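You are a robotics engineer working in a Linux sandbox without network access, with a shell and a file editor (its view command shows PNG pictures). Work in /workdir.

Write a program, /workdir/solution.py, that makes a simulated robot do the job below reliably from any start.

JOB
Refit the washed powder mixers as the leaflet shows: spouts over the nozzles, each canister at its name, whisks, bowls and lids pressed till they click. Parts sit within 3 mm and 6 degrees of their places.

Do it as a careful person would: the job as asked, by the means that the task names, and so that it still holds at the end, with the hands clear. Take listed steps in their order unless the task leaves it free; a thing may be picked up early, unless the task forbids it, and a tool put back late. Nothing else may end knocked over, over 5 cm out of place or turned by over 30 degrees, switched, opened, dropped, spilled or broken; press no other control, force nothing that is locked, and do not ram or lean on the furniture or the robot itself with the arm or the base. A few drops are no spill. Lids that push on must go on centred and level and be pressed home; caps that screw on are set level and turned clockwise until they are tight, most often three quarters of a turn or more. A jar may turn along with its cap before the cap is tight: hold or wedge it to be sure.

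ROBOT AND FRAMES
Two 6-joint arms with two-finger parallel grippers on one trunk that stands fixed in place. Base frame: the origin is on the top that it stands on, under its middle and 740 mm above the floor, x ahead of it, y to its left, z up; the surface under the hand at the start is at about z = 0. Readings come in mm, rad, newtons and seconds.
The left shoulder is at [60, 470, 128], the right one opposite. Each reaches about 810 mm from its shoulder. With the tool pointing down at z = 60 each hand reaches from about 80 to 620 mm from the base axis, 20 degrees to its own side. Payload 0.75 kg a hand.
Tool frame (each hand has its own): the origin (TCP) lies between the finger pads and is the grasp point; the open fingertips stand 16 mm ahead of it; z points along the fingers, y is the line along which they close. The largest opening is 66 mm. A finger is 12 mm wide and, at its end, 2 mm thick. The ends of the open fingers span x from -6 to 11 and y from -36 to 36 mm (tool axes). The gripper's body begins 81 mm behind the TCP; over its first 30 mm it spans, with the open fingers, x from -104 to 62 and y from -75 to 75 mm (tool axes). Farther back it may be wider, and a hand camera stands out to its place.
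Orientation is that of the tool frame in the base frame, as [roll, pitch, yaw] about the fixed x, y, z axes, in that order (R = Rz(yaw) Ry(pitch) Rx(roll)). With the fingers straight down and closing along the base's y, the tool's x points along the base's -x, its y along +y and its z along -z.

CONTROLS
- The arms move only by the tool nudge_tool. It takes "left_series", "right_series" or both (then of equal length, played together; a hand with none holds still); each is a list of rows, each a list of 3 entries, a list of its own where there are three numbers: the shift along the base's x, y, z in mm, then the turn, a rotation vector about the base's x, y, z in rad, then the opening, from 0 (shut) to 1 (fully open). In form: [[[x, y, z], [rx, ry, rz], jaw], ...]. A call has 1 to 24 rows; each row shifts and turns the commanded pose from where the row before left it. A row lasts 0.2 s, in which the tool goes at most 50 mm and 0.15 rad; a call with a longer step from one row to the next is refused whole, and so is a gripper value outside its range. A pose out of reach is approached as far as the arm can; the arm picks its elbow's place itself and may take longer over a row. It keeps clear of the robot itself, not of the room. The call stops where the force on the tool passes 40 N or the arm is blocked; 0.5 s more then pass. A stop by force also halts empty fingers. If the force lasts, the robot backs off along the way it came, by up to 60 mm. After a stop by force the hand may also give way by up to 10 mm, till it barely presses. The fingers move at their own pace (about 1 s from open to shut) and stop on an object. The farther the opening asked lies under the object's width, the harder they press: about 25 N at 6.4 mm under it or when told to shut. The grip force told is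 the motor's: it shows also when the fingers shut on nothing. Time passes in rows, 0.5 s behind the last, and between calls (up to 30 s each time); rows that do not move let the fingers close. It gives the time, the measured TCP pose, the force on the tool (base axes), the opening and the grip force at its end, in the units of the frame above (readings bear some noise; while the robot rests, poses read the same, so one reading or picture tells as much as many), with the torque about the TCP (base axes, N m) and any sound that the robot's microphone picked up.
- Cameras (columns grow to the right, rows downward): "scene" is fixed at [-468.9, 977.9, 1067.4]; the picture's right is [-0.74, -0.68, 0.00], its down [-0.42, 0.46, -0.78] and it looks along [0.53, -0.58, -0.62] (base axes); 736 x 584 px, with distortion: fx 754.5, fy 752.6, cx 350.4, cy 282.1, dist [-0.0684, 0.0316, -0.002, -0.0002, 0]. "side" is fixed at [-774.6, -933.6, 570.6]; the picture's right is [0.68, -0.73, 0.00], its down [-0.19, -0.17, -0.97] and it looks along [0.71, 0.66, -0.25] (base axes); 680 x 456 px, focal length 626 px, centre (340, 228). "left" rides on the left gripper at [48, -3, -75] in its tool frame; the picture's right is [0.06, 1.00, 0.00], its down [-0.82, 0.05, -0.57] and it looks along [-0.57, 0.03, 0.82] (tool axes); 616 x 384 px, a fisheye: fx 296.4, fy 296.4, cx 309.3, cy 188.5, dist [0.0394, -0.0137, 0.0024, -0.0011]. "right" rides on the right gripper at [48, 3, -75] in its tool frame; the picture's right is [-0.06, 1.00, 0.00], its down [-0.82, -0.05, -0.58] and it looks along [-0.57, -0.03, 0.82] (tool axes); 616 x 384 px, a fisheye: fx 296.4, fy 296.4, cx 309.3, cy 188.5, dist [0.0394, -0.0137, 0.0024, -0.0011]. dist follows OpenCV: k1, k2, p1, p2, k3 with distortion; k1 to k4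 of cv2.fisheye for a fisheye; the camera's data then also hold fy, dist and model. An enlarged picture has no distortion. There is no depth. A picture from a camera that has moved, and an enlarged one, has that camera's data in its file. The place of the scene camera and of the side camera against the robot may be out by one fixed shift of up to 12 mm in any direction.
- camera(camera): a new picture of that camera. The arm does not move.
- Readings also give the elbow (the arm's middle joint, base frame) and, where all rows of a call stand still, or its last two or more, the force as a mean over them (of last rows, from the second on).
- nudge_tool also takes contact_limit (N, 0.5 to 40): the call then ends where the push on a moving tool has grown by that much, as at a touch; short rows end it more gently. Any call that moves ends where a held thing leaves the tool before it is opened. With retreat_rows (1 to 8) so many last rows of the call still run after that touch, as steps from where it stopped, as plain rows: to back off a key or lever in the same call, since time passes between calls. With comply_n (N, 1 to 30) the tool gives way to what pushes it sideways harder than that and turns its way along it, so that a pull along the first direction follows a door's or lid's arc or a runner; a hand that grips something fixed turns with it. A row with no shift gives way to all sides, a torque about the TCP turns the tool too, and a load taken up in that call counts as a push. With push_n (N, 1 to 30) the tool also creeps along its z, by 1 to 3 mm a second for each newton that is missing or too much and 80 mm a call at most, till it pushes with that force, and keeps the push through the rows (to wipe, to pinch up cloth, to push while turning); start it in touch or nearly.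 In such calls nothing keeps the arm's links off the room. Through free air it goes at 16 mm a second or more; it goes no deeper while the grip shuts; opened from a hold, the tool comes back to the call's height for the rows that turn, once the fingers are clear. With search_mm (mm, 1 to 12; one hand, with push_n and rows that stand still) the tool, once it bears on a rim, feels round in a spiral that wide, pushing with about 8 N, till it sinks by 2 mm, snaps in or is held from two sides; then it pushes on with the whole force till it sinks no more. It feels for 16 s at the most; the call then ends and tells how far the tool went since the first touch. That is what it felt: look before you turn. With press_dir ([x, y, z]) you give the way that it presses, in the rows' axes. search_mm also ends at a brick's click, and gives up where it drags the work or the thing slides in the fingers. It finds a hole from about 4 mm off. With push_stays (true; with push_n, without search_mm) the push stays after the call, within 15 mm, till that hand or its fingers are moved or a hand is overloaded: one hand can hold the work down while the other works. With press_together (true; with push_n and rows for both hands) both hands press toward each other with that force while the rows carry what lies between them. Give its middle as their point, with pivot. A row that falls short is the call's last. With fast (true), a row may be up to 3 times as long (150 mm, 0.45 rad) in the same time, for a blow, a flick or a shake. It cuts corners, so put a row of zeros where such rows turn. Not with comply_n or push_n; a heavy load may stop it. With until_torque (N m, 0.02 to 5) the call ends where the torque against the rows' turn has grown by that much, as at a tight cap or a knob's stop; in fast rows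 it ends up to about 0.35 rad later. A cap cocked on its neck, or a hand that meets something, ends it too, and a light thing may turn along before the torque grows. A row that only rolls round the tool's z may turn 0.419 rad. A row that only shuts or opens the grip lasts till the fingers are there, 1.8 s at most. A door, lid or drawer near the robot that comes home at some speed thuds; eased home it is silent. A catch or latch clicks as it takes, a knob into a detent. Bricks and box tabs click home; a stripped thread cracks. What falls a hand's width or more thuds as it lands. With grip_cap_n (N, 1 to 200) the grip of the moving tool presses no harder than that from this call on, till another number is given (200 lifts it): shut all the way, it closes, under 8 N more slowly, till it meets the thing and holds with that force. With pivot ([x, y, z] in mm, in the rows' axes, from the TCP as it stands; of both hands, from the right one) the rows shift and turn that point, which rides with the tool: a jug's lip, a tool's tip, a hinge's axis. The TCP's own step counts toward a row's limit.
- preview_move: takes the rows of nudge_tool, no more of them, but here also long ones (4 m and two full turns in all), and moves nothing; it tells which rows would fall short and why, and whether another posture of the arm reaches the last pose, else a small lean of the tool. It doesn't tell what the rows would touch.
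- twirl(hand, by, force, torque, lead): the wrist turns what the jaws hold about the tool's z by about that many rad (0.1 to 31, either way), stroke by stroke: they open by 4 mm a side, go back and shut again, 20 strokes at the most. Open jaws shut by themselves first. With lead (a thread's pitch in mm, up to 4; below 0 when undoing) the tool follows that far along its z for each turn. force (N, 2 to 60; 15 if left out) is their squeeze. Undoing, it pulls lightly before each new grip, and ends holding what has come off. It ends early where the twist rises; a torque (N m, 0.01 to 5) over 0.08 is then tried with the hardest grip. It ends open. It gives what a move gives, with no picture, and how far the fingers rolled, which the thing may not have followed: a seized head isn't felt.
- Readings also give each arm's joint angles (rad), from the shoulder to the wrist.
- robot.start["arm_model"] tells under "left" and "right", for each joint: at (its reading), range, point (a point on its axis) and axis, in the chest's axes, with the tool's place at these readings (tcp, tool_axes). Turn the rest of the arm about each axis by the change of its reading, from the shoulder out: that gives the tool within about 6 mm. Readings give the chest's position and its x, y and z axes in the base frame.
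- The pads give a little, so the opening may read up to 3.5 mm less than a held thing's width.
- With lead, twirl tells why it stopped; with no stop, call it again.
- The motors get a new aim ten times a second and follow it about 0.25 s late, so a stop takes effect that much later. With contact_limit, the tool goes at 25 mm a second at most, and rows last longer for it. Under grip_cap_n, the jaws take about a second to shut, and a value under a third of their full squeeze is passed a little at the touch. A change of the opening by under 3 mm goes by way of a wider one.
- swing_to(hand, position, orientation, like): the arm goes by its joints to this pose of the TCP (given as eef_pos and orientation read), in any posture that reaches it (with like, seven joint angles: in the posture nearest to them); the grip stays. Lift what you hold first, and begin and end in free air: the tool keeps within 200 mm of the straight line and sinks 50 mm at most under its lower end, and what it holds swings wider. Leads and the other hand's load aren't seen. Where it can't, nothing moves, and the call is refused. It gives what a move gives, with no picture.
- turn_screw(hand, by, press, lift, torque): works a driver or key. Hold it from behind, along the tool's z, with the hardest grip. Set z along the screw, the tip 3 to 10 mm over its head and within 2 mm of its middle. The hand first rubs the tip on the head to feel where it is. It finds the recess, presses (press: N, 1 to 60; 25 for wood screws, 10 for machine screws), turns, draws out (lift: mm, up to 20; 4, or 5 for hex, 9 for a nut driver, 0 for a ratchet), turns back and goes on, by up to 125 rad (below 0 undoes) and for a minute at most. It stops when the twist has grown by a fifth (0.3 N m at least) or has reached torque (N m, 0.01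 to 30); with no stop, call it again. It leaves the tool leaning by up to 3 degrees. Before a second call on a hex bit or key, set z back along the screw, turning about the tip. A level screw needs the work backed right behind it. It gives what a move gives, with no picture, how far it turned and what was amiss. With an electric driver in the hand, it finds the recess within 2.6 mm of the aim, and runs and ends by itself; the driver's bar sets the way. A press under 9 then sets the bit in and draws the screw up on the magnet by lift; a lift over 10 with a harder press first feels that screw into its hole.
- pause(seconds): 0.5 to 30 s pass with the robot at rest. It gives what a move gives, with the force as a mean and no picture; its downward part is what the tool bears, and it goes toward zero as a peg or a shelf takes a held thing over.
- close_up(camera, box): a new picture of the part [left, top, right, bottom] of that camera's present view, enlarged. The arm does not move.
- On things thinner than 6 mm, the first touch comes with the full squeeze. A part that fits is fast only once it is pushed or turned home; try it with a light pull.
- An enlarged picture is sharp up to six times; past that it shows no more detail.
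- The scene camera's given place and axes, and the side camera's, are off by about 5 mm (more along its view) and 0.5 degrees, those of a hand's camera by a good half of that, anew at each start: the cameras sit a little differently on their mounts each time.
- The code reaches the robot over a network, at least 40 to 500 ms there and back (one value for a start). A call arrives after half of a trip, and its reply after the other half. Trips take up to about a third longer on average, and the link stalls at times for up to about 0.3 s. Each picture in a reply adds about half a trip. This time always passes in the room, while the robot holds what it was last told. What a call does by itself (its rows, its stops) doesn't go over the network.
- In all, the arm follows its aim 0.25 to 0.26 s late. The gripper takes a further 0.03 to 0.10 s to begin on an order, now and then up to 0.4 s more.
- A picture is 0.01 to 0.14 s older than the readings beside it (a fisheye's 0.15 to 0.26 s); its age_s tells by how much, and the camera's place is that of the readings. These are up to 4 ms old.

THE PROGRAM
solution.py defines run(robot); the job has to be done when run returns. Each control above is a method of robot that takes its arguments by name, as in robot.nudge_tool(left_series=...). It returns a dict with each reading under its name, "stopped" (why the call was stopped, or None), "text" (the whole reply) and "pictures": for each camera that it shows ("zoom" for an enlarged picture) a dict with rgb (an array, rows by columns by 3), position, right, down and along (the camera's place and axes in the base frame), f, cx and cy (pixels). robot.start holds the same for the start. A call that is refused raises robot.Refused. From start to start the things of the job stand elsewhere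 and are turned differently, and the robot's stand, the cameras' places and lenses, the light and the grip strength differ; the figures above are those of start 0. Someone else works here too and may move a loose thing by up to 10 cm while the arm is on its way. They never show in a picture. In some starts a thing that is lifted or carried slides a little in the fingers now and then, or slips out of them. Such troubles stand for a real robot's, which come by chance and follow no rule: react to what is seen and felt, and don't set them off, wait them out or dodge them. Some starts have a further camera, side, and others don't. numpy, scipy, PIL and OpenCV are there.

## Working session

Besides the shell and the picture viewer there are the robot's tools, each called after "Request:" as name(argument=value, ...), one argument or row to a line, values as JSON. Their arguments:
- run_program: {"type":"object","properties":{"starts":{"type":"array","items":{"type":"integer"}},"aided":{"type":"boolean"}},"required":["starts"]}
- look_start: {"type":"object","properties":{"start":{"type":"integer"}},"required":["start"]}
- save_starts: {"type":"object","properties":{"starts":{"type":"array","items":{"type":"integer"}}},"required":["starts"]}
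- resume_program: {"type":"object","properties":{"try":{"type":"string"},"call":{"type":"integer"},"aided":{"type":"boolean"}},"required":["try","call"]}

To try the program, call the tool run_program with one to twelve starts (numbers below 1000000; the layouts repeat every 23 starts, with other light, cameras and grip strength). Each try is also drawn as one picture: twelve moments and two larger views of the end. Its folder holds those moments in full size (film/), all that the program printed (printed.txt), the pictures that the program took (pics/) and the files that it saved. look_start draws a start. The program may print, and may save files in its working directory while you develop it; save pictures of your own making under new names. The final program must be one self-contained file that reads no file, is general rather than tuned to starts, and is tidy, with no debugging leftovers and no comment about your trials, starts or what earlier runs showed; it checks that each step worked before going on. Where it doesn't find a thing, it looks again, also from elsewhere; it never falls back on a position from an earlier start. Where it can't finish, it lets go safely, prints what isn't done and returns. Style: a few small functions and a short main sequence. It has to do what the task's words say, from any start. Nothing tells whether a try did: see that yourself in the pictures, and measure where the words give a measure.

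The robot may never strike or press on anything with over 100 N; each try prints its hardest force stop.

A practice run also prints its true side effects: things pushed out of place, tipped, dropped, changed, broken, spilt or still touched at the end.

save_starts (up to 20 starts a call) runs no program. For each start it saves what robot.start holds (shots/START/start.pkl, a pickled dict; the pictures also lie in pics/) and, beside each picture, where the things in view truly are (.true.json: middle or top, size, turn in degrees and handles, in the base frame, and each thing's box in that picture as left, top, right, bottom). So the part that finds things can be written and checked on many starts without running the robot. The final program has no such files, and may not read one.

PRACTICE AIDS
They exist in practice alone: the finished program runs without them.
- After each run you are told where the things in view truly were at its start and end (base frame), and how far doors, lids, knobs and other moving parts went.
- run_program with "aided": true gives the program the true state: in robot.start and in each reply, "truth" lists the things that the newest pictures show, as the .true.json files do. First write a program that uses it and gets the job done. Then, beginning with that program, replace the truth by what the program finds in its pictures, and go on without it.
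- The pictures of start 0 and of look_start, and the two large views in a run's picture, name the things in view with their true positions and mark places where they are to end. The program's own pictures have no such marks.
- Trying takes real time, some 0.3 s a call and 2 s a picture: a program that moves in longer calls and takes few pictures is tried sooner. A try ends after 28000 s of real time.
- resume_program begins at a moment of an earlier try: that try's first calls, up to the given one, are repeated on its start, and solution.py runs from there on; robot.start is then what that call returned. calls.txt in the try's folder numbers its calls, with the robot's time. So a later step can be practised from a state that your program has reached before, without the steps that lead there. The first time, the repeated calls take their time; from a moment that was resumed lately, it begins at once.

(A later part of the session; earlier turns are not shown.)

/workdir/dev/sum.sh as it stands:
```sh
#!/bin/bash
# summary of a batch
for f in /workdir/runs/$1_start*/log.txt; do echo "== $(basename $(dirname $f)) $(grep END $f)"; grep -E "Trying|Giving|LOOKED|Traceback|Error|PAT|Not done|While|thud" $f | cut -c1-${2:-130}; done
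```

Request:
run_program(
  starts=[104,105,106,107,108,109,110,111,112,113,114,115],
)

```text
start 104: the program ran to its end; ended at 1053 s after 455 calls; force stops 0; side effects: none; picture: runs/028_start104/film.png
truly, at the start (base frame, mm): bowl seal middle [229.0, 73.0, 5.0], turned -113.0 degrees; drink nozzle middle [203.0, -83.0, 17.0], turned -169.0 degrees; steam trap middle [199.0, -13.0, 10.0], turned 31.0 degrees; matcha canister middle [282.0, -362.0, 50.0], turned 125.0 degrees; bowl seal middle [118.0, 234.0, 5.0], turned 49.0 degrees; drink nozzle middle [125.0, -163.0, 17.0], turned 165.0 degrees; steam trap middle [212.0, 436.0, 10.0], turned -172.0 degrees; cocoa canister middle [362.0, 497.0, 50.0], turned 113.0 degrees; whisk wheel middle [158.0, 142.0, 13.0], turned 147.0 degrees; mixer bowl middle [408.0, -131.0, 31.0], turned -54.0 degrees; canister lid middle [544.0, -232.0, 14.0], turned -161.0 degrees; whisk wheel middle [440.0, 217.0, 13.0], turned 157.0 degrees; mixer bowl middle [365.0, -233.0, 31.0], turned -84.0 degrees; canister lid middle [519.0, 293.0, 14.0], turned 6.0 degrees; nozzle stand middle [255.0, -165.0, 11.0], turned -90.0 degrees
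truly, at the end (base frame, mm): bowl seal middle [315.0, -5.0, 60.0], turned -109.0 degrees; drink nozzle middle [263.0, 104.0, 31.0], turned -108.0 degrees; steam trap middle [315.0, -4.0, 119.0], turned 23.0 degrees; matcha canister middle [391.0, 106.0, 190.0], turned -90.0 degrees; bowl seal middle [315.0, 105.0, 60.0], turned 124.0 degrees; drink nozzle middle [263.0, -5.0, 31.0], turned -91.0 degrees; steam trap middle [315.0, 104.0, 119.0], turned 178.0 degrees; cocoa canister middle [391.0, -5.0, 190.0], turned -90.0 degrees; whisk wheel middle [316.0, -5.0, 79.0], turned -143.0 degrees; mixer bowl middle [301.0, 105.0, 86.0], turned -89.0 degrees; canister lid middle [417.0, -5.0, 247.0], turned 90.0 degrees; mixer bowl middle [301.0, -5.0, 86.0], turned -90.0 degrees; canister lid middle [417.0, 106.0, 247.0], turned 91.0 degrees; mixer leaflet middle [683.0, 412.0, 133.0], turned -90.0 degrees

start 105: the program ran to its end; ended at 1011 s after 456 calls; force stops 0; side effects: none; picture: runs/028_start105/film.png
truly, at the start (base frame, mm): bowl seal middle [118.0, -143.0, 5.0], turned 119.0 degrees; drink nozzle middle [244.0, -173.0, 25.0], turned 85.0 degrees; steam trap middle [202.0, 495.0, 10.0], turned 145.0 degrees; matcha canister middle [452.0, -312.0, 50.0], turned 0.0 degrees; bowl seal middle [121.0, 111.0, 5.0], turned 3.0 degrees; drink nozzle middle [219.0, -92.0, 17.0], turned 162.0 degrees; steam trap middle [262.0, 258.0, 10.0], turned -96.0 degrees; cocoa canister middle [297.0, 373.0, 50.0], turned 82.0 degrees; whisk wheel middle [185.0, 119.0, 13.0], turned 115.0 degrees; mixer bowl middle [342.0, -113.0, 31.0], turned 65.0 degrees; canister lid middle [542.0, -50.0, 14.0], turned 92.0 degrees; whisk wheel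 middle [45.0, 334.0, 13.0], turned 108.0 degrees; mixer bowl middle [347.0, -214.0, 31.0], turned -100.0 degrees; canister lid middle [447.0, 308.0, 14.0], turned 13.0 degrees; nozzle stand middle [237.0, -178.0, 11.0], turned -88.0 degrees
truly, at the end (base frame, mm): bowl seal middle [265.0, -5.0, 60.0], turned 57.0 degrees; drink nozzle middle [212.0, -6.0, 31.0], turned -148.0 degrees; steam trap middle [265.0, 105.0, 119.0], turned 125.0 degrees; matcha canister middle [341.0, 105.0, 190.0], turned -90.0 degrees; bowl seal middle [265.0, 105.0, 60.0], turned 77.0 degrees; drink nozzle middle [214.0, 105.0, 31.0], turned -102.0 degrees; steam trap middle [265.0, -4.0, 119.0], turned -85.0 degrees; cocoa canister middle [340.0, -5.0, 190.0], turned -90.0 degrees; whisk wheel middle [265.0, -5.0, 78.0], turned 146.0 degrees; mixer bowl middle [251.0, 105.0, 86.0], turned -90.0 degrees; canister lid middle [366.0, -5.0, 247.0], turned 89.0 degrees; whisk wheel middle [265.0, 105.0, 78.0], turned -135.0 degrees; mixer bowl middle [251.0, -5.0, 86.0], turned -90.0 degrees; canister lid middle [367.0, 105.0, 247.0], turned 90.0 degrees; mixer leaflet middle [627.0, 320.0, 133.0], turned -93.0 degrees; nozzle stand middle [237.0, -178.0, 11.0], turned -88.0 degrees

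start 106: the program ran to its end; ended at 980 s after 416 calls; force stops 0; side effects: none; picture: runs/028_start106/film.png
truly, at the start (base frame, mm): bowl seal middle [277.0, 226.0, 5.0], turned -173.0 degrees; drink nozzle middle [162.0, -64.0, 17.0], turned 9.0 degrees; steam trap middle [469.0, 388.0, 10.0], turned -93.0 degrees; matcha canister middle [194.0, -380.0, 50.0], turned -19.0 degrees; bowl seal middle [216.0, 254.0, 5.0], turned -176.0 degrees; drink nozzle middle [183.0, -257.0, 17.0], turned 13.0 degrees; steam trap middle [351.0, 383.0, 10.0], turned -108.0 degrees; cocoa canister middle [253.0, 416.0, 50.0], turned 175.0 degrees; whisk wheel middle [470.0, 15.0, 13.0], turned 124.0 degrees; mixer bowl middle [330.0, -115.0, 31.0], turned 103.0 degrees; canister lid middle [496.0, -123.0, 14.0], turned 0.0 degrees; whisk wheel middle [38.0, 203.0, 13.0], turned -145.0 degrees; mixer bowl middle [344.0, -251.0, 31.0], turned -83.0 degrees; canister lid middle [431.0, 227.0, 14.0], turned 98.0 degrees; nozzle stand middle [205.0, -165.0, 11.0], turned -90.0 degrees
truly, at the end (base frame, mm): bowl seal middle [265.0, -5.0, 60.0], turned -145.0 degrees; drink nozzle middle [213.0, 106.0, 31.0], turned -91.0 degrees; steam trap middle [265.0, 104.0, 119.0], turned -72.0 degrees; matcha canister middle [340.0, 106.0, 190.0], turned -90.0 degrees; bowl seal middle [265.0, 105.0, 60.0], turned -118.0 degrees; drink nozzle middle [213.0, -6.0, 31.0], turned 102.0 degrees; steam trap middle [265.0, -4.0, 119.0], turned -81.0 degrees; cocoa canister middle [340.0, -5.0, 190.0], turned -90.0 degrees; whisk wheel middle [265.0, -5.0, 78.0], turned 107.0 degrees; mixer bowl middle [251.0, 105.0, 86.0], turned -90.0 degrees; canister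 lid middle [366.0, -5.0, 247.0], turned -90.0 degrees; whisk wheel middle [265.0, 105.0, 79.0], turned -46.0 degrees; mixer bowl middle [251.0, -5.0, 86.0], turned -90.0 degrees; canister lid middle [366.0, 106.0, 247.0], turned -90.0 degrees; mixer leaflet middle [631.0, 371.0, 133.0], turned -89.0 degrees

start 107: the program ran to its end; ended at 1134 s after 428 calls; force stops 0; side effects: none; picture: runs/028_start107/film.png
truly, at the start (base frame, mm): bowl seal middle [371.0, 264.0, 5.0], turned 102.0 degrees; drink nozzle middle [181.0, -125.0, 17.0], turned 14.0 degrees; steam trap middle [516.0, -78.0, 10.0], turned 7.0 degrees; matcha canister middle [315.0, -469.0, 50.0], turned -112.0 degrees; bowl seal middle [134.0, 97.0, 5.0], turned 16.0 degrees; drink nozzle middle [152.0, -270.0, 17.0], turned -85.0 degrees; steam trap middle [265.0, 141.0, 10.0], turned 177.0 degrees; cocoa canister middle [198.0, 357.0, 50.0], turned 159.0 degrees; whisk wheel middle [470.0, 282.0, 13.0], turned -13.0 degrees; mixer bowl middle [298.0, -223.0, 31.0], turned 113.0 degrees; canister lid middle [473.0, -273.0, 14.0], turned 88.0 degrees; whisk wheel middle [457.0, 335.0, 13.0], turned 29.0 degrees; mixer bowl middle [303.0, -352.0, 31.0], turned -66.0 degrees; canister lid middle [422.0, 127.0, 14.0], turned 112.0 degrees; nozzle stand middle [205.0, -265.0, 11.0], turned -90.0 degrees
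truly, at the end (base frame, mm): bowl seal middle [265.0, 5.0, 60.0], turned 144.0 degrees; drink nozzle middle [214.0, 5.0, 31.0], turned 178.0 degrees; steam trap middle [265.0, -105.0, 119.0], turned 92.0 degrees; matcha canister middle [340.0, 5.0, 190.0], turned -90.0 degrees; bowl seal middle [265.0, -105.0, 60.0], turned -66.0 degrees; drink nozzle middle [213.0, -106.0, 31.0], turned 36.0 degrees; steam trap middle [265.0, 5.0, 119.0], turned -168.0 degrees; cocoa canister middle [340.0, -105.0, 190.0], turned -90.0 degrees; whisk wheel middle [265.0, -105.0, 78.0], turned -118.0 degrees; mixer bowl middle [251.0, 5.0, 86.0], turned -90.0 degrees; canister lid middle [367.0, -105.0, 247.0], turned 89.0 degrees; whisk wheel middle [265.0, 5.0, 78.0], turned 51.0 degrees; mixer bowl middle [251.0, -105.0, 86.0], turned -90.0 degrees; canister lid middle [366.0, 5.0, 247.0], turned 90.0 degrees; nozzle stand middle [205.0, -265.0, 11.0], turned -90.0 degrees; mixer leaflet middle [611.0, 245.0, 133.0], turned -91.0 degrees

start 108: the program ran to its end; ended at 1158 s after 488 calls; force stops 0; side effects: none; picture: runs/028_start108/film.png
truly, at the start (base frame, mm): bowl seal middle [404.0, 312.0, 5.0], turned 152.0 degrees; drink nozzle middle [242.0, -78.0, 10.0], turned 77.0 degrees; steam trap middle [572.0, 35.0, 10.0], turned 146.0 degrees; matcha canister middle [311.0, -375.0, 50.0], turned -1.0 degrees; bowl seal middle [198.0, 39.0, 5.0], turned -113.0 degrees; drink nozzle middle [233.0, -276.0, 10.0], turned -137.0 degrees; steam trap middle [104.0, 107.0, 10.0], turned 179.0 degrees; cocoa canister middle [301.0, 509.0, 50.0], turned 136.0 degrees; whisk wheel middle [416.0, 214.0, 13.0], turned 85.0 degrees; mixer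 bowl middle [347.0, -112.0, 31.0], turned -164.0 degrees; canister lid middle [565.0, -133.0, 14.0], turned -80.0 degrees; whisk wheel middle [283.0, 302.0, 13.0], turned 148.0 degrees; mixer bowl middle [429.0, -267.0, 31.0], turned -79.0 degrees; canister lid middle [471.0, 408.0, 14.0], turned 58.0 degrees; nozzle stand middle [224.0, -205.0, 11.0], turned -76.0 degrees
truly, at the end (base frame, mm): bowl seal middle [315.0, 105.0, 60.0], turned 167.0 degrees; drink nozzle middle [263.0, 105.0, 31.0], turned -110.0 degrees; steam trap middle [315.0, -4.0, 119.0], turned 157.0 degrees; matcha canister middle [390.0, 105.0, 190.0], turned -90.0 degrees; bowl seal middle [315.0, -5.0, 60.0], turned -146.0 degrees; drink nozzle middle [263.0, -5.0, 31.0], turned -14.0 degrees; steam trap middle [315.0, 106.0, 119.0], turned -117.0 degrees; cocoa canister middle [391.0, -4.0, 190.0], turned -90.0 degrees; whisk wheel middle [315.0, -5.0, 78.0], turned -141.0 degrees; mixer bowl middle [301.0, 105.0, 86.0], turned -90.0 degrees; canister lid middle [417.0, -5.0, 247.0], turned -90.0 degrees; whisk wheel middle [315.0, 105.0, 78.0], turned 3.0 degrees; mixer bowl middle [301.0, -5.0, 86.0], turned -90.0 degrees; canister lid middle [416.0, 105.0, 247.0], turned 90.0 degrees; nozzle stand middle [224.0, -205.0, 11.0], turned -76.0 degrees; mixer leaflet middle [679.0, 395.0, 133.0], turned -90.0 degrees

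start 109: the program ran to its end; ended at 941 s after 419 calls; force stops 0; side effects: none; picture: runs/028_start109/film.png
truly, at the start (base frame, mm): bowl seal middle [171.0, -15.0, 5.0], turned 101.0 degrees; drink nozzle middle [141.0, -200.0, 17.0], turned -121.0 degrees; steam trap middle [160.0, 69.0, 10.0], turned -122.0 degrees; matcha canister middle [262.0, -547.0, 50.0], turned 102.0 degrees; bowl seal middle [98.0, -47.0, 5.0], turned -4.0 degrees; drink nozzle middle [189.0, -205.0, 17.0], turned 151.0 degrees; steam trap middle [316.0, 128.0, 10.0], turned 153.0 degrees; cocoa canister middle [159.0, 318.0, 50.0], turned -153.0 degrees; whisk wheel middle [410.0, 128.0, 13.0], turned -111.0 degrees; mixer bowl middle [301.0, -235.0, 31.0], turned -78.0 degrees; canister lid middle [527.0, -282.0, 14.0], turned -24.0 degrees; whisk wheel middle [229.0, 172.0, 13.0], turned 170.0 degrees; mixer bowl middle [254.0, -370.0, 31.0], turned -85.0 degrees; canister lid middle [376.0, 246.0, 14.0], turned -23.0 degrees; nozzle stand middle [205.0, -265.0, 11.0], turned -90.0 degrees
truly, at the end (base frame, mm): bowl seal middle [265.0, 5.0, 60.0], turned 103.0 degrees; drink nozzle middle [213.0, 4.0, 31.0], turned -11.0 degrees; steam trap middle [265.0, -105.0, 119.0], turned 168.0 degrees; matcha canister middle [340.0, 5.0, 190.0], turned -90.0 degrees; bowl seal middle [265.0, -105.0, 60.0], turned -121.0 degrees; drink nozzle middle [213.0, -105.0, 31.0], turned -107.0 degrees; steam trap middle [265.0, 5.0, 119.0], turned 156.0 degrees; cocoa canister middle [341.0, -104.0, 190.0], turned -90.0 degrees; whisk wheel middle [265.0, -105.0, 78.0], turned 5.0 degrees; mixer bowl middle [251.0, 5.0, 86.0], turned -90.0 degrees;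 canister lid middle [368.0, -104.0, 247.0], turned -90.0 degrees; whisk wheel middle [266.0, 6.0, 79.0], turned -162.0 degrees; mixer bowl middle [251.0, -105.0, 86.0], turned -90.0 degrees; canister lid middle [366.0, 5.0, 247.0], turned 90.0 degrees; nozzle stand middle [205.0, -265.0, 11.0], turned -90.0 degrees; mixer leaflet middle [627.0, 261.0, 133.0], turned -93.0 degrees

start 110: the program ran to its end; ended at 1188 s after 469 calls; force stops 0; side effects: none; picture: runs/028_start110/film.png
truly, at the start (base frame, mm): bowl seal middle [254.0, 173.0, 5.0], turned -82.0 degrees; drink nozzle middle [146.0, -76.0, 17.0], turned 165.0 degrees; steam trap middle [157.0, 151.0, 10.0], turned -66.0 degrees; matcha canister middle [364.0, -404.0, 50.0], turned 99.0 degrees; bowl seal middle [160.0, 252.0, 5.0], turned -82.0 degrees; drink nozzle middle [99.0, -188.0, 17.0], turned 63.0 degrees; steam trap middle [275.0, 298.0, 10.0], turned 32.0 degrees; cocoa canister middle [338.0, 458.0, 50.0], turned 141.0 degrees; whisk wheel middle [517.0, 342.0, 13.0], turned -60.0 degrees; mixer bowl middle [367.0, -192.0, 31.0], turned -76.0 degrees; canister lid middle [630.0, -117.0, 14.0], turned -75.0 degrees; whisk wheel middle [210.0, -79.0, 13.0], turned 39.0 degrees; mixer bowl middle [370.0, -298.0, 31.0], turned -93.0 degrees; canister lid middle [400.0, 265.0, 14.0], turned 122.0 degrees; nozzle stand middle [255.0, -215.0, 11.0], turned -90.0 degrees; mixer leaflet middle [666.0, 281.0, 133.0], turned -88.0 degrees
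truly, at the end (base frame, mm): bowl seal middle [315.0, -54.0, 60.0], turned -3.0 degrees; drink nozzle middle [262.0, 55.0, 31.0], turned -111.0 degrees; steam trap middle [316.0, -55.0, 119.0], turned -113.0 degrees; matcha canister middle [391.0, 55.0, 190.0], turned -90.0 degrees; bowl seal middle [315.0, 55.0, 60.0], turned -19.0 degrees; drink nozzle middle [263.0, -55.0, 31.0], turned 144.0 degrees; steam trap middle [315.0, 56.0, 119.0], turned 49.0 degrees; cocoa canister middle [391.0, -55.0, 190.0], turned -90.0 degrees; whisk wheel middle [315.0, 55.0, 78.0], turned -59.0 degrees; mixer bowl middle [301.0, 55.0, 86.0], turned -90.0 degrees; canister lid middle [418.0, -55.0, 247.0], turned -90.0 degrees; whisk wheel middle [316.0, -55.0, 79.0], turned -25.0 degrees; mixer bowl middle [301.0, -55.0, 86.0], turned -88.0 degrees; canister lid middle [418.0, 55.0, 247.0], turned -90.0 degrees; nozzle stand middle [255.0, -215.0, 11.0], turned -90.0 degrees

start 111: the program ran to its end; ended at 2534 s after 901 calls; force stops 0; side effects: mix canister1 on the floor; picture: runs/028_start111/film.png
truly, at the start (base frame, mm): bowl seal middle [242.0, 168.0, 5.0], turned 76.0 degrees; drink nozzle middle [259.0, -115.0, 17.0], turned 79.0 degrees; steam trap middle [563.0, -14.0, 10.0], turned -157.0 degrees; matcha canister middle [362.0, -449.0, 50.0], turned 77.0 degrees; bowl seal middle [109.0, 232.0, 5.0], turned -132.0 degrees; drink nozzle middle [159.0, -159.0, 17.0], turned 47.0 degrees; steam trap middle [268.0, 271.0, 10.0], turned 24.0 degrees; cocoa canister middle [282.0, 463.0, 50.0], turned -46.0 degrees; whisk wheel middle [529.0, 126.0, 13.0], turned 144.0 degrees; mixer bowl middle [363.0, -196.0, 31.0], turned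 -82.0 degrees; canister lid middle [539.0, -224.0, 14.0], turned -34.0 degrees; whisk wheel middle [153.0, 103.0, 13.0], turned -8.0 degrees; mixer bowl middle [351.0, -302.0, 31.0], turned -166.0 degrees; canister lid middle [449.0, 368.0, 14.0], turned -160.0 degrees; nozzle stand middle [255.0, -215.0, 11.0], turned -90.0 degrees
truly, at the end (base frame, mm): bowl seal middle [315.0, 55.0, 60.0], turned 146.0 degrees; drink nozzle middle [262.0, 55.0, 31.0], turned 17.0 degrees; steam trap middle [316.0, -54.0, 119.0], turned -136.0 degrees; matcha canister middle [390.0, 56.0, 190.0], turned -90.0 degrees; bowl seal middle [315.0, -55.0, 60.0], turned 111.0 degrees; drink nozzle middle [263.0, -55.0, 31.0], turned 145.0 degrees; steam trap middle [316.0, 55.0, 119.0], turned 40.0 degrees; cocoa canister middle [-1248.0, 349.0, -712.0], turned -91.0 degrees; whisk wheel middle [316.0, 55.0, 79.0], turned -151.0 degrees; mixer bowl middle [301.0, 55.0, 86.0], turned -89.0 degrees; canister lid middle [539.0, -224.0, 14.0], turned -34.0 degrees; whisk wheel middle [316.0, -55.0, 79.0], turned -89.0 degrees; mixer bowl middle [301.0, -55.0, 86.0], turned -90.0 degrees; canister lid middle [449.0, 368.0, 14.0], turned -160.0 degrees; nozzle stand middle [255.0, -215.0, 11.0], turned -90.0 degrees

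start 112: the program ran to its end; ended at 965 s after 419 calls; force stops 0; side effects: none; picture: runs/028_start112/film.png
truly, at the start (base frame, mm): bowl seal middle [113.0, 204.0, 5.0], turned 21.0 degrees; drink nozzle middle [176.0, -57.0, 17.0], turned -36.0 degrees; steam trap middle [209.0, 221.0, 10.0], turned 117.0 degrees; matcha canister middle [352.0, -393.0, 50.0], turned -49.0 degrees; bowl seal middle [136.0, 51.0, 5.0], turned -114.0 degrees; drink nozzle middle [223.0, -258.0, 25.0], turned 8.0 degrees; steam trap middle [268.0, 345.0, 10.0], turned -62.0 degrees; cocoa canister middle [409.0, 449.0, 50.0], turned 180.0 degrees; whisk wheel middle [468.0, 164.0, 13.0], turned -105.0 degrees; mixer bowl middle [332.0, -132.0, 31.0], turned 47.0 degrees; canister lid middle [568.0, -172.0, 14.0], turned -98.0 degrees; whisk wheel middle [305.0, 457.0, 13.0], turned 96.0 degrees; mixer bowl middle [328.0, -260.0, 31.0], turned -100.0 degrees; canister lid middle [421.0, 277.0, 14.0], turned 26.0 degrees; nozzle stand middle [201.0, -217.0, 11.0], turned -81.0 degrees
truly, at the end (base frame, mm): bowl seal middle [265.0, 105.0, 60.0], turned 81.0 degrees; drink nozzle middle [213.0, 106.0, 31.0], turned -145.0 degrees; steam trap middle [265.0, -6.0, 119.0], turned 154.0 degrees; matcha canister middle [341.0, 105.0, 190.0], turned -90.0 degrees; bowl seal middle [265.0, -5.0, 60.0], turned -35.0 degrees; drink nozzle middle [212.0, -6.0, 31.0], turned 129.0 degrees; steam trap middle [266.0, 105.0, 119.0], turned -46.0 degrees; cocoa canister middle [340.0, -5.0, 190.0], turned -90.0 degrees; whisk wheel middle [265.0, -5.0, 78.0], turned 25.0 degrees; mixer bowl middle [251.0, 105.0, 86.0], turned -89.0 degrees; canister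 lid middle [366.0, -6.0, 247.0], turned -90.0 degrees; whisk wheel middle [265.0, 105.0, 78.0], turned 96.0 degrees; mixer bowl middle [251.0, -5.0, 86.0], turned -90.0 degrees; canister lid middle [367.0, 105.0, 247.0], turned 90.0 degrees; mixer leaflet middle [621.0, 397.0, 133.0], turned -90.0 degrees; nozzle stand middle [201.0, -217.0, 11.0], turned -81.0 degrees

start 113: the program ran to its end; ended at 272 s after 108 calls; force stops 0; side effects: none; picture: runs/028_start113/film.png
truly, at the start (base frame, mm): bowl seal middle [82.0, -31.0, 5.0], turned 8.0 degrees; drink nozzle middle [156.0, -109.0, 17.0], turned 110.0 degrees; steam trap middle [22.0, 260.0, 10.0], turned -88.0 degrees; matcha canister middle [370.0, -370.0, 50.0], turned 87.0 degrees; bowl seal middle [143.0, 187.0, 5.0], turned 137.0 degrees; drink nozzle middle [74.0, -108.0, 17.0], turned -79.0 degrees; steam trap middle [536.0, 16.0, 10.0], turned -41.0 degrees; cocoa canister middle [412.0, 527.0, 50.0], turned -128.0 degrees; whisk wheel middle [153.0, 32.0, 13.0], turned -117.0 degrees; mixer bowl middle [319.0, -135.0, 31.0], turned 171.0 degrees; canister lid middle [464.0, -162.0, 14.0], turned -137.0 degrees; whisk wheel middle [481.0, 114.0, 13.0], turned 64.0 degrees; mixer bowl middle [302.0, -273.0, 31.0], turned -180.0 degrees; canister lid middle [443.0, 336.0, 14.0], turned -36.0 degrees; mixer leaflet middle [629.0, 395.0, 133.0], turned -90.0 degrees; nozzle stand middle [205.0, -165.0, 11.0], turned -90.0 degrees
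truly, at the end (base frame, mm): bowl seal middle [265.0, -5.0, 60.0], turned -132.0 degrees; drink nozzle middle [156.0, -109.0, 17.0], turned 110.0 degrees; steam trap middle [22.0, 260.0, 10.0], turned -88.0 degrees; matcha canister middle [370.0, -370.0, 50.0], turned 87.0 degrees; bowl seal middle [265.0, 105.0, 60.0], turned -146.0 degrees; drink nozzle middle [74.0, -108.0, 17.0], turned -79.0 degrees; steam trap middle [536.0, 16.0, 10.0], turned -41.0 degrees; cocoa canister middle [412.0, 527.0, 50.0], turned -128.0 degrees; whisk wheel middle [265.0, -5.0, 79.0], turned 163.0 degrees; mixer bowl middle [319.0, -135.0, 31.0], turned 171.0 degrees; canister lid middle [464.0, -162.0, 14.0], turned -137.0 degrees; whisk wheel middle [481.0, 114.0, 13.0], turned 64.0 degrees; mixer bowl middle [302.0, -273.0, 31.0], turned -180.0 degrees; canister lid middle [443.0, 336.0, 14.0], turned -36.0 degrees; mixer leaflet middle [629.0, 395.0, 133.0], turned -90.0 degrees

start 114: the program ran to its end; ended at 1168 s after 517 calls; force stops 0; side effects: none; picture: runs/028_start114/film.png
truly, at the start (base frame, mm): bowl seal middle [326.0, 386.0, 5.0], turned 119.0 degrees; drink nozzle middle [200.0, -80.0, 17.0], turned -49.0 degrees; steam trap middle [319.0, 251.0, 10.0], turned -57.0 degrees; matcha canister middle [251.0, -369.0, 50.0], turned -62.0 degrees; bowl seal middle [122.0, 125.0, 5.0], turned 50.0 degrees; drink nozzle middle [142.0, -50.0, 25.0], turned 97.0 degrees; steam trap middle [503.0, 155.0, 10.0], turned -68.0 degrees; cocoa canister middle [311.0, 514.0, 50.0], turned -89.0 degrees; whisk wheel middle [143.0, 194.0, 13.0], turned 139.0 degrees; mixer bowl middle [381.0, -125.0, 31.0], turned -22.0 degrees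; canister lid middle [556.0, 37.0, 14.0], turned 145.0 degrees; whisk wheel middle [137.0, 268.0, 13.0], turned -68.0 degrees; mixer bowl middle [265.0, -211.0, 31.0], turned -105.0 degrees; canister lid middle [441.0, 296.0, 14.0], turned 6.0 degrees; nozzle stand middle [124.0, -41.0, 11.0], turned -108.0 degrees
truly, at the end (base frame, mm): bowl seal middle [265.0, 105.0, 60.0], turned 123.0 degrees; drink nozzle middle [213.0, -6.0, 31.0], turned 60.0 degrees; steam trap middle [266.0, 105.0, 119.0], turned -39.0 degrees; matcha canister middle [340.0, 106.0, 190.0], turned -90.0 degrees; bowl seal middle [265.0, -5.0, 60.0], turned 123.0 degrees; drink nozzle middle [213.0, 106.0, 31.0], turned 2.0 degrees; steam trap middle [265.0, -5.0, 119.0], turned -171.0 degrees; cocoa canister middle [340.0, -6.0, 190.0], turned -90.0 degrees; whisk wheel middle [265.0, -5.0, 78.0], turned -142.0 degrees; mixer bowl middle [251.0, 105.0, 86.0], turned -90.0 degrees; canister lid middle [366.0, -6.0, 247.0], turned 90.0 degrees; whisk wheel middle [265.0, 105.0, 78.0], turned -162.0 degrees; mixer bowl middle [251.0, -5.0, 86.0], turned -89.0 degrees; canister lid middle [367.0, 106.0, 247.0], turned 90.0 degrees; mixer leaflet middle [630.0, 427.0, 133.0], turned -90.0 degrees

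start 115: the program ran to its end; ended at 1212 s after 464 calls; force stops 0; side effects: none; picture: runs/028_start115/film.png
truly, at the start (base frame, mm): bowl seal middle [394.0, 256.0, 5.0], turned -44.0 degrees; drink nozzle middle [77.0, -49.0, 17.0], turned -94.0 degrees; steam trap middle [176.0, 75.0, 10.0], turned 144.0 degrees; matcha canister middle [310.0, -400.0, 50.0], turned 59.0 degrees; bowl seal middle [230.0, 326.0, 5.0], turned -166.0 degrees; drink nozzle middle [246.0, -176.0, 25.0], turned -91.0 degrees; steam trap middle [56.0, 228.0, 10.0], turned 138.0 degrees; cocoa canister middle [353.0, 473.0, 50.0], turned 10.0 degrees; whisk wheel middle [246.0, 227.0, 13.0], turned 52.0 degrees; mixer bowl middle [351.0, -116.0, 31.0], turned 145.0 degrees; canister lid middle [523.0, -195.0, 14.0], turned 130.0 degrees; whisk wheel middle [523.0, 225.0, 13.0], turned 165.0 degrees; mixer bowl middle [366.0, -252.0, 31.0], turned -87.0 degrees; canister lid middle [465.0, 366.0, 14.0], turned -19.0 degrees; nozzle stand middle [246.0, -149.0, 11.0], turned -91.0 degrees
truly, at the end (base frame, mm): bowl seal middle [315.0, -5.0, 60.0], turned -20.0 degrees; drink nozzle middle [263.0, 106.0, 31.0], turned 68.0 degrees; steam trap middle [315.0, -4.0, 119.0], turned 100.0 degrees; matcha canister middle [390.0, 105.0, 190.0], turned -90.0 degrees; bowl seal middle [315.0, 105.0, 60.0], turned -145.0 degrees; drink nozzle middle [263.0, -5.0, 31.0], turned 25.0 degrees; steam trap middle [315.0, 106.0, 119.0], turned -152.0 degrees; cocoa canister middle [390.0, -5.0, 190.0], turned -90.0 degrees; whisk wheel middle [316.0, -5.0, 79.0], turned 99.0 degrees; mixer bowl middle [301.0, 105.0, 86.0], turned -90.0 degrees; canister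 lid middle [416.0, -5.0, 247.0], turned 90.0 degrees; whisk wheel middle [315.0, 105.0, 78.0], turned -153.0 degrees; mixer bowl middle [301.0, -5.0, 86.0], turned -88.0 degrees; canister lid middle [416.0, 105.0, 247.0], turned 90.0 degrees; mixer leaflet middle [659.0, 390.0, 133.0], turned -90.0 degrees
```

```bash
cd /workdir; dev/sum.sh 028 150 | uniq -c | cut -c5-; echo; grep -n "TAKE cocoa" -A32 runs/028_start111/log.txt | cut -c1-170 | head -60; echo; tail -32 runs/028_start113/log.txt | cut -c1-200
```

```text
  1 == 028_start104 END real 1270 cpu 74 calls 455
  1 Trying again: the nozzle is not where it was
  1 == 028_start105 END real 1333 cpu 116 calls 456
  1 Trying again: the matcha canister is not where it was
  1 == 028_start106 END real 1187 cpu 61 calls 416
  1 == 028_start107 END real 1337 cpu 59 calls 428
  1 == 028_start108 END real 1456 cpu 111 calls 488
  1 Trying again: the bowl is not where it was
  1 == 028_start109 END real 1148 cpu 62 calls 419
  1 == 028_start110 END real 1404 cpu 80 calls 469
  1 Trying again: the seal did not come up
  1 == 028_start111 END real 2514 cpu 591 calls 901
  1 Trying again: the seal is not where it was
  1 Trying again: the hand was stopped: stopped in row 8 (left hand): the held thing left the tool; the commanded pose is now the measured one
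  1 Trying again: the hand was stopped on its way: stopped in row 15 (right hand): the held thing left the tool; the commanded pose is now the measured on
  1     HEARD 401 thud
 10 Trying again: a cocoa canister cannot be found
  1 Giving up: the cocoa canister could not be fitted
  1 Not done: 1 cocoa canister still to be fitted
  1 Not done: 2 lid still to be fitted
  1 == 028_start112 END real 1197 cpu 81 calls 419
  1 Trying again: the lid is not where it was
  1 == 028_start113 END real 355 cpu 24 calls 108
 11 Trying again: no hand can get at the whisk
  1 Giving up: the whisk could not be fitted
  1 Not done: 1 whisk still to be fitted
  1 Not done: 2 nozzle still to be fitted
  1 Not done: 2 bowl still to be fitted
  1 Not done: 2 steam trap still to be fitted
  1 Not done: 1 matcha canister still to be fitted
  1 Not done: 1 cocoa canister still to be fitted
  1 Not done: 2 lid still to be fitted
  1 == 028_start114 END real 1543 cpu 88 calls 517
  1 Trying again: the steam trap is not where it was
  1 Trying again: the lid does not go home
  1 == 028_start115 END real 1400 cpu 79 calls 464
  1   PAT [-18.3 -5.7 4.2]
  1 Trying again: the nozzle is not where it was
  1 Trying again: the hand was stopped: row 9 (row 9: the arm would meet the robot's body; short by 3.0 mm and 0.0 rad)

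346:TAKE cocoa canister left call 373 cost 0.0 lean 0 width 55.8 direct False
347-  see cocoa canister 376 sup 0.73 1006 [0.1 -2.5 2.4 -0.2 -0.2 -0.1]
348-  settle 1.8,-44.9/2.8 0.8,1.0/0.3
349-  see cocoa canister 378 sup 0.72 929 [0.8 0.1 0.4 0.1 -0.1 0.0]
350-  settle 1.4,-22.2/0.5 0.7,-0.3/0.2
351-  gap 55.2 23.0 [0.8 -0.4 1.2 -0.0 -0.1 -0.1]
352-  held 382 sup 0.74 932 [-0.3 -0.0 1.9 -0.1 0.1 0.0] 2 gap 55.2
353-  stopover pitch 0 cost 1.1
354-  turn cost 0.1
355-  held 384 sup 0.71 877 [0.2 -0.1 -0.1 -0.1 -0.0 -0.0] 2 gap 55.2
356-  settle 11.1,-29.7/2.0 1.0,-2.1/0.5
357-   set down [-0.1 -1.5 0.5 -0.2 -0.3 0.2] F [1.0 0.9 8.0] gap 55.2
358-   open [-0.7 0.7 0.9 0.2 0.0 0.2] F [0.9 0.0 -0.6] gap 65.9
359:TAKE cocoa canister right call 389 cost 1.1 lean 30 width 55.8 direct True
360-  see cocoa canister 393 sup 0.68 989 [-0.5 -1.1 -3.1 -0.0 -0.1 0.4]
361-  settle 22.0,-33.9/3.8 1.6,0.5/0.3
362-  see cocoa canister 395 sup 0.72 1008 [0.4 -0.4 0.3 -0.0 0.0 -0.1]
363-  settle 11.3,-20.2/0.2 0.2,-1.8/0.5
364-  gap 55.2 23.0 [-0.6 -0.5 -1.9 -0.4 0.2 -0.3]
365-  held 399 sup 0.77 999 [-0.2 -0.8 0.0 -0.2 -0.2 0.0] 2 gap 55.2
366-  turn cost 0.2
367-    STOP 400 stopped in row 15 (right hand): the held thing left the tool; the commanded pose is now the measured one
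368-Trying again: the hand was stopped on its way: stopped in row 15 (right hand): the held thing left the tool; the commanded pose is now the measured one
369-    HEARD 401 thud
370-  blots cocoa canister
371-  spout votes [0.0 -90.8]
372-  EXAMINED cocoa canister 418 sup 0.59 gap -51.3 height -100 [371.9 -6.4 156.3] pitch 152 [(86, 0.0), (108, 0.49), (113, 0.0), (120, 0.0), (64, 0.0), (141, 0.35)]
373-  blots cocoa canister
374-Trying again: a cocoa canister cannot be found
375-  blots cocoa canister
376-  spout votes [0.0 -79.6]
377-  EXAMINED cocoa canister 467 sup 0.49 gap -52.0 height -101 [371.0 -6.2 154.7] pitch 152 [(87, 0.0), (113, 0.0), (120, 0.0), (64, 0.0), (169, 0.29), (155, 0.36)]
378-  blots cocoa canister
379-Trying again: a cocoa canister cannot be found
380-  blots cocoa canister
381-  spout votes [0.0 -81.7]
382-  EXAMINED cocoa canister 514 sup 0.48 gap -49.9 height -100 [372.2 -2.4 156.2] pitch 153 [(117, 0.0), (113, 0.46), (92, 0.36), (63, 0.0), (85, 0.0), (17, 0.0)]
383-  blots cocoa canister
384-Trying again: a cocoa canister cannot be found
385-  blots cocoa canister
386-  spout votes [9.7 -45.4]
387-  EXAMINED cocoa canister 564 sup 0.51 gap -58.4 height -63 [323.1 -30.0 124.3] pitch 100 [(86, 0.0), (96, 0.4), (63, 0.0), (63, 0.0), (85, 0.0), (141, 0.36)]
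388-  blots cocoa canister
389-Trying again: a cocoa canister cannot be found
390-  blots cocoa canister
391-  spout votes [0.0 -90.2]

   over [-0.0 -0.3 12.3 -0.4 -0.2 0.2] F [-1.1 -6.8 -1.0] gap 11.5
   down [-0.6 0.1 4.9 -0.1 -0.4 0.5] F [0.8 0.8 9.7] gap 11.5
   push [-0.6 0.1 4.9 -0.1 -0.4 0.5] F [-0.1 1.0 6.1] gap 11.5
  held 102 sup 0.79 112 [-0.2 0.0 0.1 0.8 -0.4 0.1] 2 gap 11.5
  mach sup 0.80 737 [0.3 0.1 0.0 -0.1 -0.1 -0.1]
    HEARD 103 snap
   push13 [-0.9 0.5 1.7 0.9 -1.1 0.3] F [-3.0 -6.5 11.4] gap 11.5
   push20 [-0.9 0.5 1.7 0.9 -1.1 0.3] F [-3.0 -6.5 11.4] gap 11.5
   push28 [-0.9 0.5 1.7 0.9 -1.1 0.3] F [-3.0 -6.5 11.4] gap 11.5
   open [-1.3 0.4 0.2 0.5 -0.8 0.2] F [0.9 1.7 1.9] gap 30.6
  mach sup 0.89 748 [-0.3 0.1 -0.2 0.0 -0.0 0.1]
  CHECK whisk 107 sup 0.84 [-0.3 0.0 0.6 -0.3 1.5 0.0]
Trying again: no hand can get at the whisk
Trying again: no hand can get at the whisk
Trying again: no hand can get at the whisk
Trying again: no hand can get at the whisk
Trying again: no hand can get at the whisk
Trying again: no hand can get at the whisk
Trying again: no hand can get at the whisk
Trying again: no hand can get at the whisk
Trying again: no hand can get at the whisk
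Trying again: no hand can get at the whisk
Trying again: no hand can get at the whisk
Giving up: the whisk could not be fitted
Not done: 1 whisk still to be fitted
Not done: 2 nozzle still to be fitted
Not done: 2 bowl still to be fitted
Not done: 2 steam trap still to be fitted
Not done: 1 matcha canister still to be fitted
Not done: 1 cocoa canister still to be fitted
Not done: 2 lid still to be fitted
END real 355 cpu 24 calls 108
```

```bash
cd /workdir; export OMP_NUM_THREADS=1 OPENBLAS_NUM_THREADS=1; cat dev/src/e_arm.py; grep STOCK runs/028_start113/log.txt
```

```text
# -------------------------------------------------------------------- arms

UPPER_ARM, CROOK, FOREARM, HAND = 305.9, 0.1959, 300.0, 199.7
FULL_GAP = 66.0
STICTION = np.array([5, 9.5, 5.5, 2.3, 2, 3.5]) / 1000  # how far each joint's aim leads it before it moves
LEVERS = np.array([450, 400, 300, 90, 180, 70])  # about how far the hand goes with a radian of each joint
STILL = np.zeros(6)


class Trouble(Exception):
    """A step did not work out."""


def linkage(q, shoulder):
    """For joint angles (or many): the tool's pose, a point on each joint's axis, and those axes."""
    q = np.moveaxis(q, -1, 0)
    waist = turn(2, q[0])
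    forearm = waist @ turn(1, q[1] + q[2])
    rolled = forearm @ turn(2, q[3])
    hand = rolled @ turn(1, q[4]) @ turn(2, q[5])
    elbow = shoulder + UPPER_ARM * (waist @ turn(1, q[1] + CROOK))[..., 2]
    wrist = elbow + FOREARM * forearm[..., 2]
    points = np.stack([shoulder + 0 * elbow] * 2 + [elbow] + [wrist] * 3, -2)
    axes = np.stack([waist[..., 2], waist[..., 1], waist[..., 1], forearm[..., 2], rolled[..., 1], hand[..., 2]], -2)
    return pose(hand, wrist + HAND * hand[..., 2]), points, axes


def joint_angles(T, shoulder):
    """The joint angles for a tool pose (or many); a pose beyond reach gives a straight arm."""
    wrist = T[..., :3, 3] - HAND * T[..., :3, 2] - shoulder
    span = norm(wrist, axis=-1)
    waist, lean = np.arctan2(wrist[..., 1], wrist[..., 0]), np.arccos(wrist[..., 2] / span)
    up, down = (np.arccos(np.clip((a * a + span * span - b * b) / (2 * a * span), -1, 1))
                for a, b in ((UPPER_ARM, FOREARM), (FOREARM, UPPER_ARM)))
    R = np.swapaxes(turn(2, waist) @ turn(1, lean + down), -1, -2) @ T[..., :3, :3]
    return np.stack([waist, lean - up - CROOK, up + down + CROOK, np.arctan2(R[..., 1, 2], R[..., 0, 2]),
                     np.arccos(np.clip(R[..., 2, 2], -1, 1)), np.arctan2(R[..., 2, 1], -R[..., 2, 0])], -1)


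def weight_torques(q):
    """What the arm's own weight puts on each joint (N m)."""
    T, points, axes = linkage(q, np.zeros(3))
    centres = np.array([0.6 * points[2], 0.7 * points[2] + 0.3 * points[3], 0.3 * points[2] + 0.7 * points[3],
                        T[:3, 3] - 115 * T[:3, 2] - 7 * T[:3, 0]])
    borne = np.array([0.8, 0.32, 0.41, 0.72]) * (np.arange(6)[:, None] <= [1, 2, 3, 5])
    return np.sum(np.cross(np.sum(borne[..., None] * (centres - points[:, None]), 1), -0.00981 * Z) * axes, 1)


class Arm:
    """One arm.  Its poses are true ones: the motors' readings put right by self.errors, which are
    six joint offsets, six joint flexes (rad per N m) and a step of the tool on the wrist."""

    def __init__(self, robot, side):
        model = robot.start["arm_model"][side]
        self.robot, self.side, self.reading = robot, side, robot.start
        self.shoulder = np.add(model["point"][1], robot.start["chest position"])
        self.limits = np.array(model["range"])[[0, 1, 3, 4, 5, 6]]
        self.lens = View(robot.start["pictures"][side])
        self.stated_mount = inv(self.read_pose()) @ self.lens.stated
        self.mount, self.mount_support = self.stated_mount, 0.0
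        self.errors, self.fix, self.lead = np.zeros(18), np.eye(4), np.zeros(6)
        self.jaw, self.load, self.shunned = 1.0, None, []

    def read(self, name):
        return np.array(self.reading[f"{self.side}_{name}"])

    def read_pose(self):
        return pose(Rotation.from_euler("xyz", self.read("orientation")).as_matrix(), self.read("eef_pos"))

    def joints(self):
        return joint_angles(self.read_pose(), self.shoulder)

    def slack(self, q):
        return self.errors[:6] + self.errors[6:12] * weight_torques(q)

    def tool_at(self, q):
        return linkage(q + self.slack(q), self.shoulder)[0] @ moved(np.eye(4), self.errors[12:])

    def tool(self):
        """Where the tool is; self.fix is what the last look at the machine added to the model."""
        return self.fix @ self.tool_at(self.joints())

    def true_joints(self):
        return self.joints() + wrap(joint_angles(self.tool(), self.shoulder) - self.joints())

    def joints_for(self, T):
        q = joint_angles(inv(self.fix) @ T @ inv(moved(np.eye(4), self.errors[12:])), self.shoulder)
        return q - self.slack(q - self.errors[:6])

    def play(self, steps, **options):
        """Send steps of the tool (as for moved) and tell why they were stopped, if they were."""
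        rows = [[s[:3].tolist(), s[3:].tolist(), float(self.jaw)] for s in np.reshape(steps, (-1, 6))]
        for i in range(0, len(rows), 24):
            try:
                self.reading = self.robot.nudge_tool(**{f"{self.side}_series": rows[i:i + 24]}, **options)
            except self.robot.Refused as refusal:
                raise Trouble(f"a move was refused: {refusal}")
            stopped = self.reading["stopped"] or next((self.reading[key] for key in self.reading if "out of reach" in key), None)
            log('    STOP', self.robot.n, stopped[:110]) if stopped and 'it sank' not in stopped else None  #DEV
            log('    HEARD', self.robot.n, self.reading['heard']) if self.reading.get('heard') else None  #DEV
            if stopped:
                return stopped

    def steer(self, path, **options):
        """Move the joints' aims as along a path of joint angles, and keep track of how far they lead the joints."""
        for step in np.diff(path, axis=0):
            self.lead = np.clip(self.lead + step, -STICTION, STICTION)
        T = linkage(path, self.shoulder)[0]
        steps = [offset(b, a) for a, b in zip(T, T[1:])]
        shares = [int(max(norm(step[:3]) / 49, norm(step[3:]) / 0.148)) + 1 for step in steps]
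        return self.play([step / n for step, n in zip(steps, shares) for _ in range(n)] + [STILL], **options)

    def follow(self, waypoints, pace):
        """Go by the joints through closely set waypoints, easing in and out."""
        path = np.vstack([self.joints(), waypoints])
        T = linkage(path, self.shoulder)[0]
        turns = Rotation.from_matrix(T[1:, :3, :3] @ np.swapaxes(T[:-1, :3, :3], 1, 2)).magnitude()
        effort = np.r_[0, np.cumsum(np.maximum(norm(np.diff(T[:, :3, 3], axis=0), axis=1) / 44, turns / 0.135) / pace)]
        speed = np.r_[0.2, 0.6, np.ones(max(0, int(effort[-1]) - 1)), 0.7, 0.4, 0.2, 0.08, 0.03]
        marks = np.r_[0, np.cumsum(speed)] * effort[-1] / speed.sum()
        return self.steer(np.stack([np.interp(marks, effort, column) for column in path.T], 1))

    def slide(self, T, pace=1.0, **options):
        """Go straight to T: first the aims take up the joints' friction, then the joints ease along."""
        start, here = self.joints(), self.tool()
        step = offset(T, here)
        t = np.linspace(0, 1, int(4 + 1.2 * np.sqrt(norm(step[:3]) + 200 * norm(step[3:])) / pace))
        line = np.array([self.joints_for(moved(here, share * step)) for share in t * t * (3 - 2 * t)])
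        line -= line[0]
        way = np.sign(line[-1]) * (np.abs(line[-1]) > 0.0012)
        take_up = way * STICTION - np.abs(way) * self.lead
        stopped = self.steer(start + np.vstack([STILL, 0.45 * take_up, 0.8 * take_up, take_up + np.abs(way) * line[1:]]), **options)
        stuck = (way != 0) & ((self.joints() - start) * way < np.minimum(0.0025, np.abs(line[-1]) / 2))
        self.lead[stuck] *= 0.75
        return stopped

    def swivelled(self, goal, point):
        """The tool turned by the wrist's joints, the finest ones, so that it heads as at the goal and a point of it
        lies plumb over its place there."""
        T = self.tool()
        T = T @ flat(0, 0, 0, offset(goal, T)[5] / min(T[2, 2], -0.5))
        wrist = T[:3, 3] - HAND * T[:3, 2]
        reach = apply(T, point) - wrist
        wanted = np.r_[(apply(goal, point) - wrist)[:2], 0]
        wanted[2] = -np.sqrt(max(0, reach @ reach - wanted @ wanted))
        return pose(rot(np.cross(unit(reach), unit(wanted))), wrist) @ shifted(T, -wrist)

    def settle(self, T, point=(0, 0, 0), within=1.0, level=3.0, heading=0.025, tries=5):
        """Bring the tool to T, till one point of it is within so many mm of its place sideways and in level."""
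        for left in range(tries, -1, -1):
            miss, askew = apply(T, point) - apply(self.tool(), point), offset(T, self.tool())[3:]
            trail.append('%.1f,%.1f/%.1f' % (norm(miss[:2]), miss[2], norm(askew) / DEG))  #DEV
            near = norm(miss[:2]) < 3.5 and abs(miss[2]) < level and norm(askew) < 0.025
            if not left or (near and norm(miss[:2]) < within and abs(askew[2]) < heading):
                break
            stopped = self.slide(self.swivelled(T, point) if near else T)
            if stopped:
                raise Trouble(f"the hand was stopped: {stopped}")
        log('  settle', *trail); trail.clear()  #DEV
        if norm(miss[:2]) > within + 3 or abs(miss[2]) > level + 4 or norm(askew) > 0.05:
            raise Trouble("the hand does not get to its place")

    def grip(self, gap, **options):
        self.jaw = gap / FULL_GAP
        self.play([STILL] * 2, **options)

    def look(self, points=()):
        """A picture from the hand's camera, enlarged round the points if they lie close enough together."""
        lens = self.lens
        pixels = lens.project(apply(inv(self.tool() @ self.mount), points)) if len(points) else np.array([(0, 0), lens.size])
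        low, high = np.maximum(pixels.min(0), 0), np.minimum(pixels.max(0), lens.size)
        if max(high - low) > 1.15 * lens.size[1]:
            view = View(self.robot.camera(camera=self.side)["pictures"][self.side])
        else:
            half = np.clip(max(high - low) / 2, 52, lens.size[1] / 2)
            middle = np.clip((low + high) / 2, half, lens.size - half)
            frame = np.rint(np.r_[middle - half, middle + half]).astype(int).tolist()
            view = View(self.robot.close_up(camera=self.side, box=frame)["pictures"]["zoom"])
        view.arm, view.joints, view.gap = self, self.joints(), self.read("finger_gap")
        view.camera, view.screens = self.tool() @ self.mount, fingers(view.gap).placed(inv(self.mount)).edgeless()
        return view


STOCK lea[630.5 317.5 0.0 0.2]35 coc[433.7 510.9 -2.2 -38.0]23 lid[464.0 -162.9 0.7 -46.5]68 lid[443.5 336.7 0.9 54.5]64 ste[21.4 260.2 -0.7 -4.2]39 ste[537.2 15.4 -1.0 19.7]38 bow[318.5 -149.8 -1.4 -99.0]53 bow[303.7 -288.7 -1.3 -88.8]51 noz[156.7 -108.9 -0.2 25.7]34 noz[75.8 -109.1 0.2 17.2]32 noz[206.2 -165.7 -1.6 90.4]57 sea[143.2 186.7 -0.5 -2.5]48 sea[83.8 -31.7 -1.3 -15.6]40 whi[153.1 31.5 0.4 5.7]50 whi[482.2 112.6 -0.0 -8.6]45
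```

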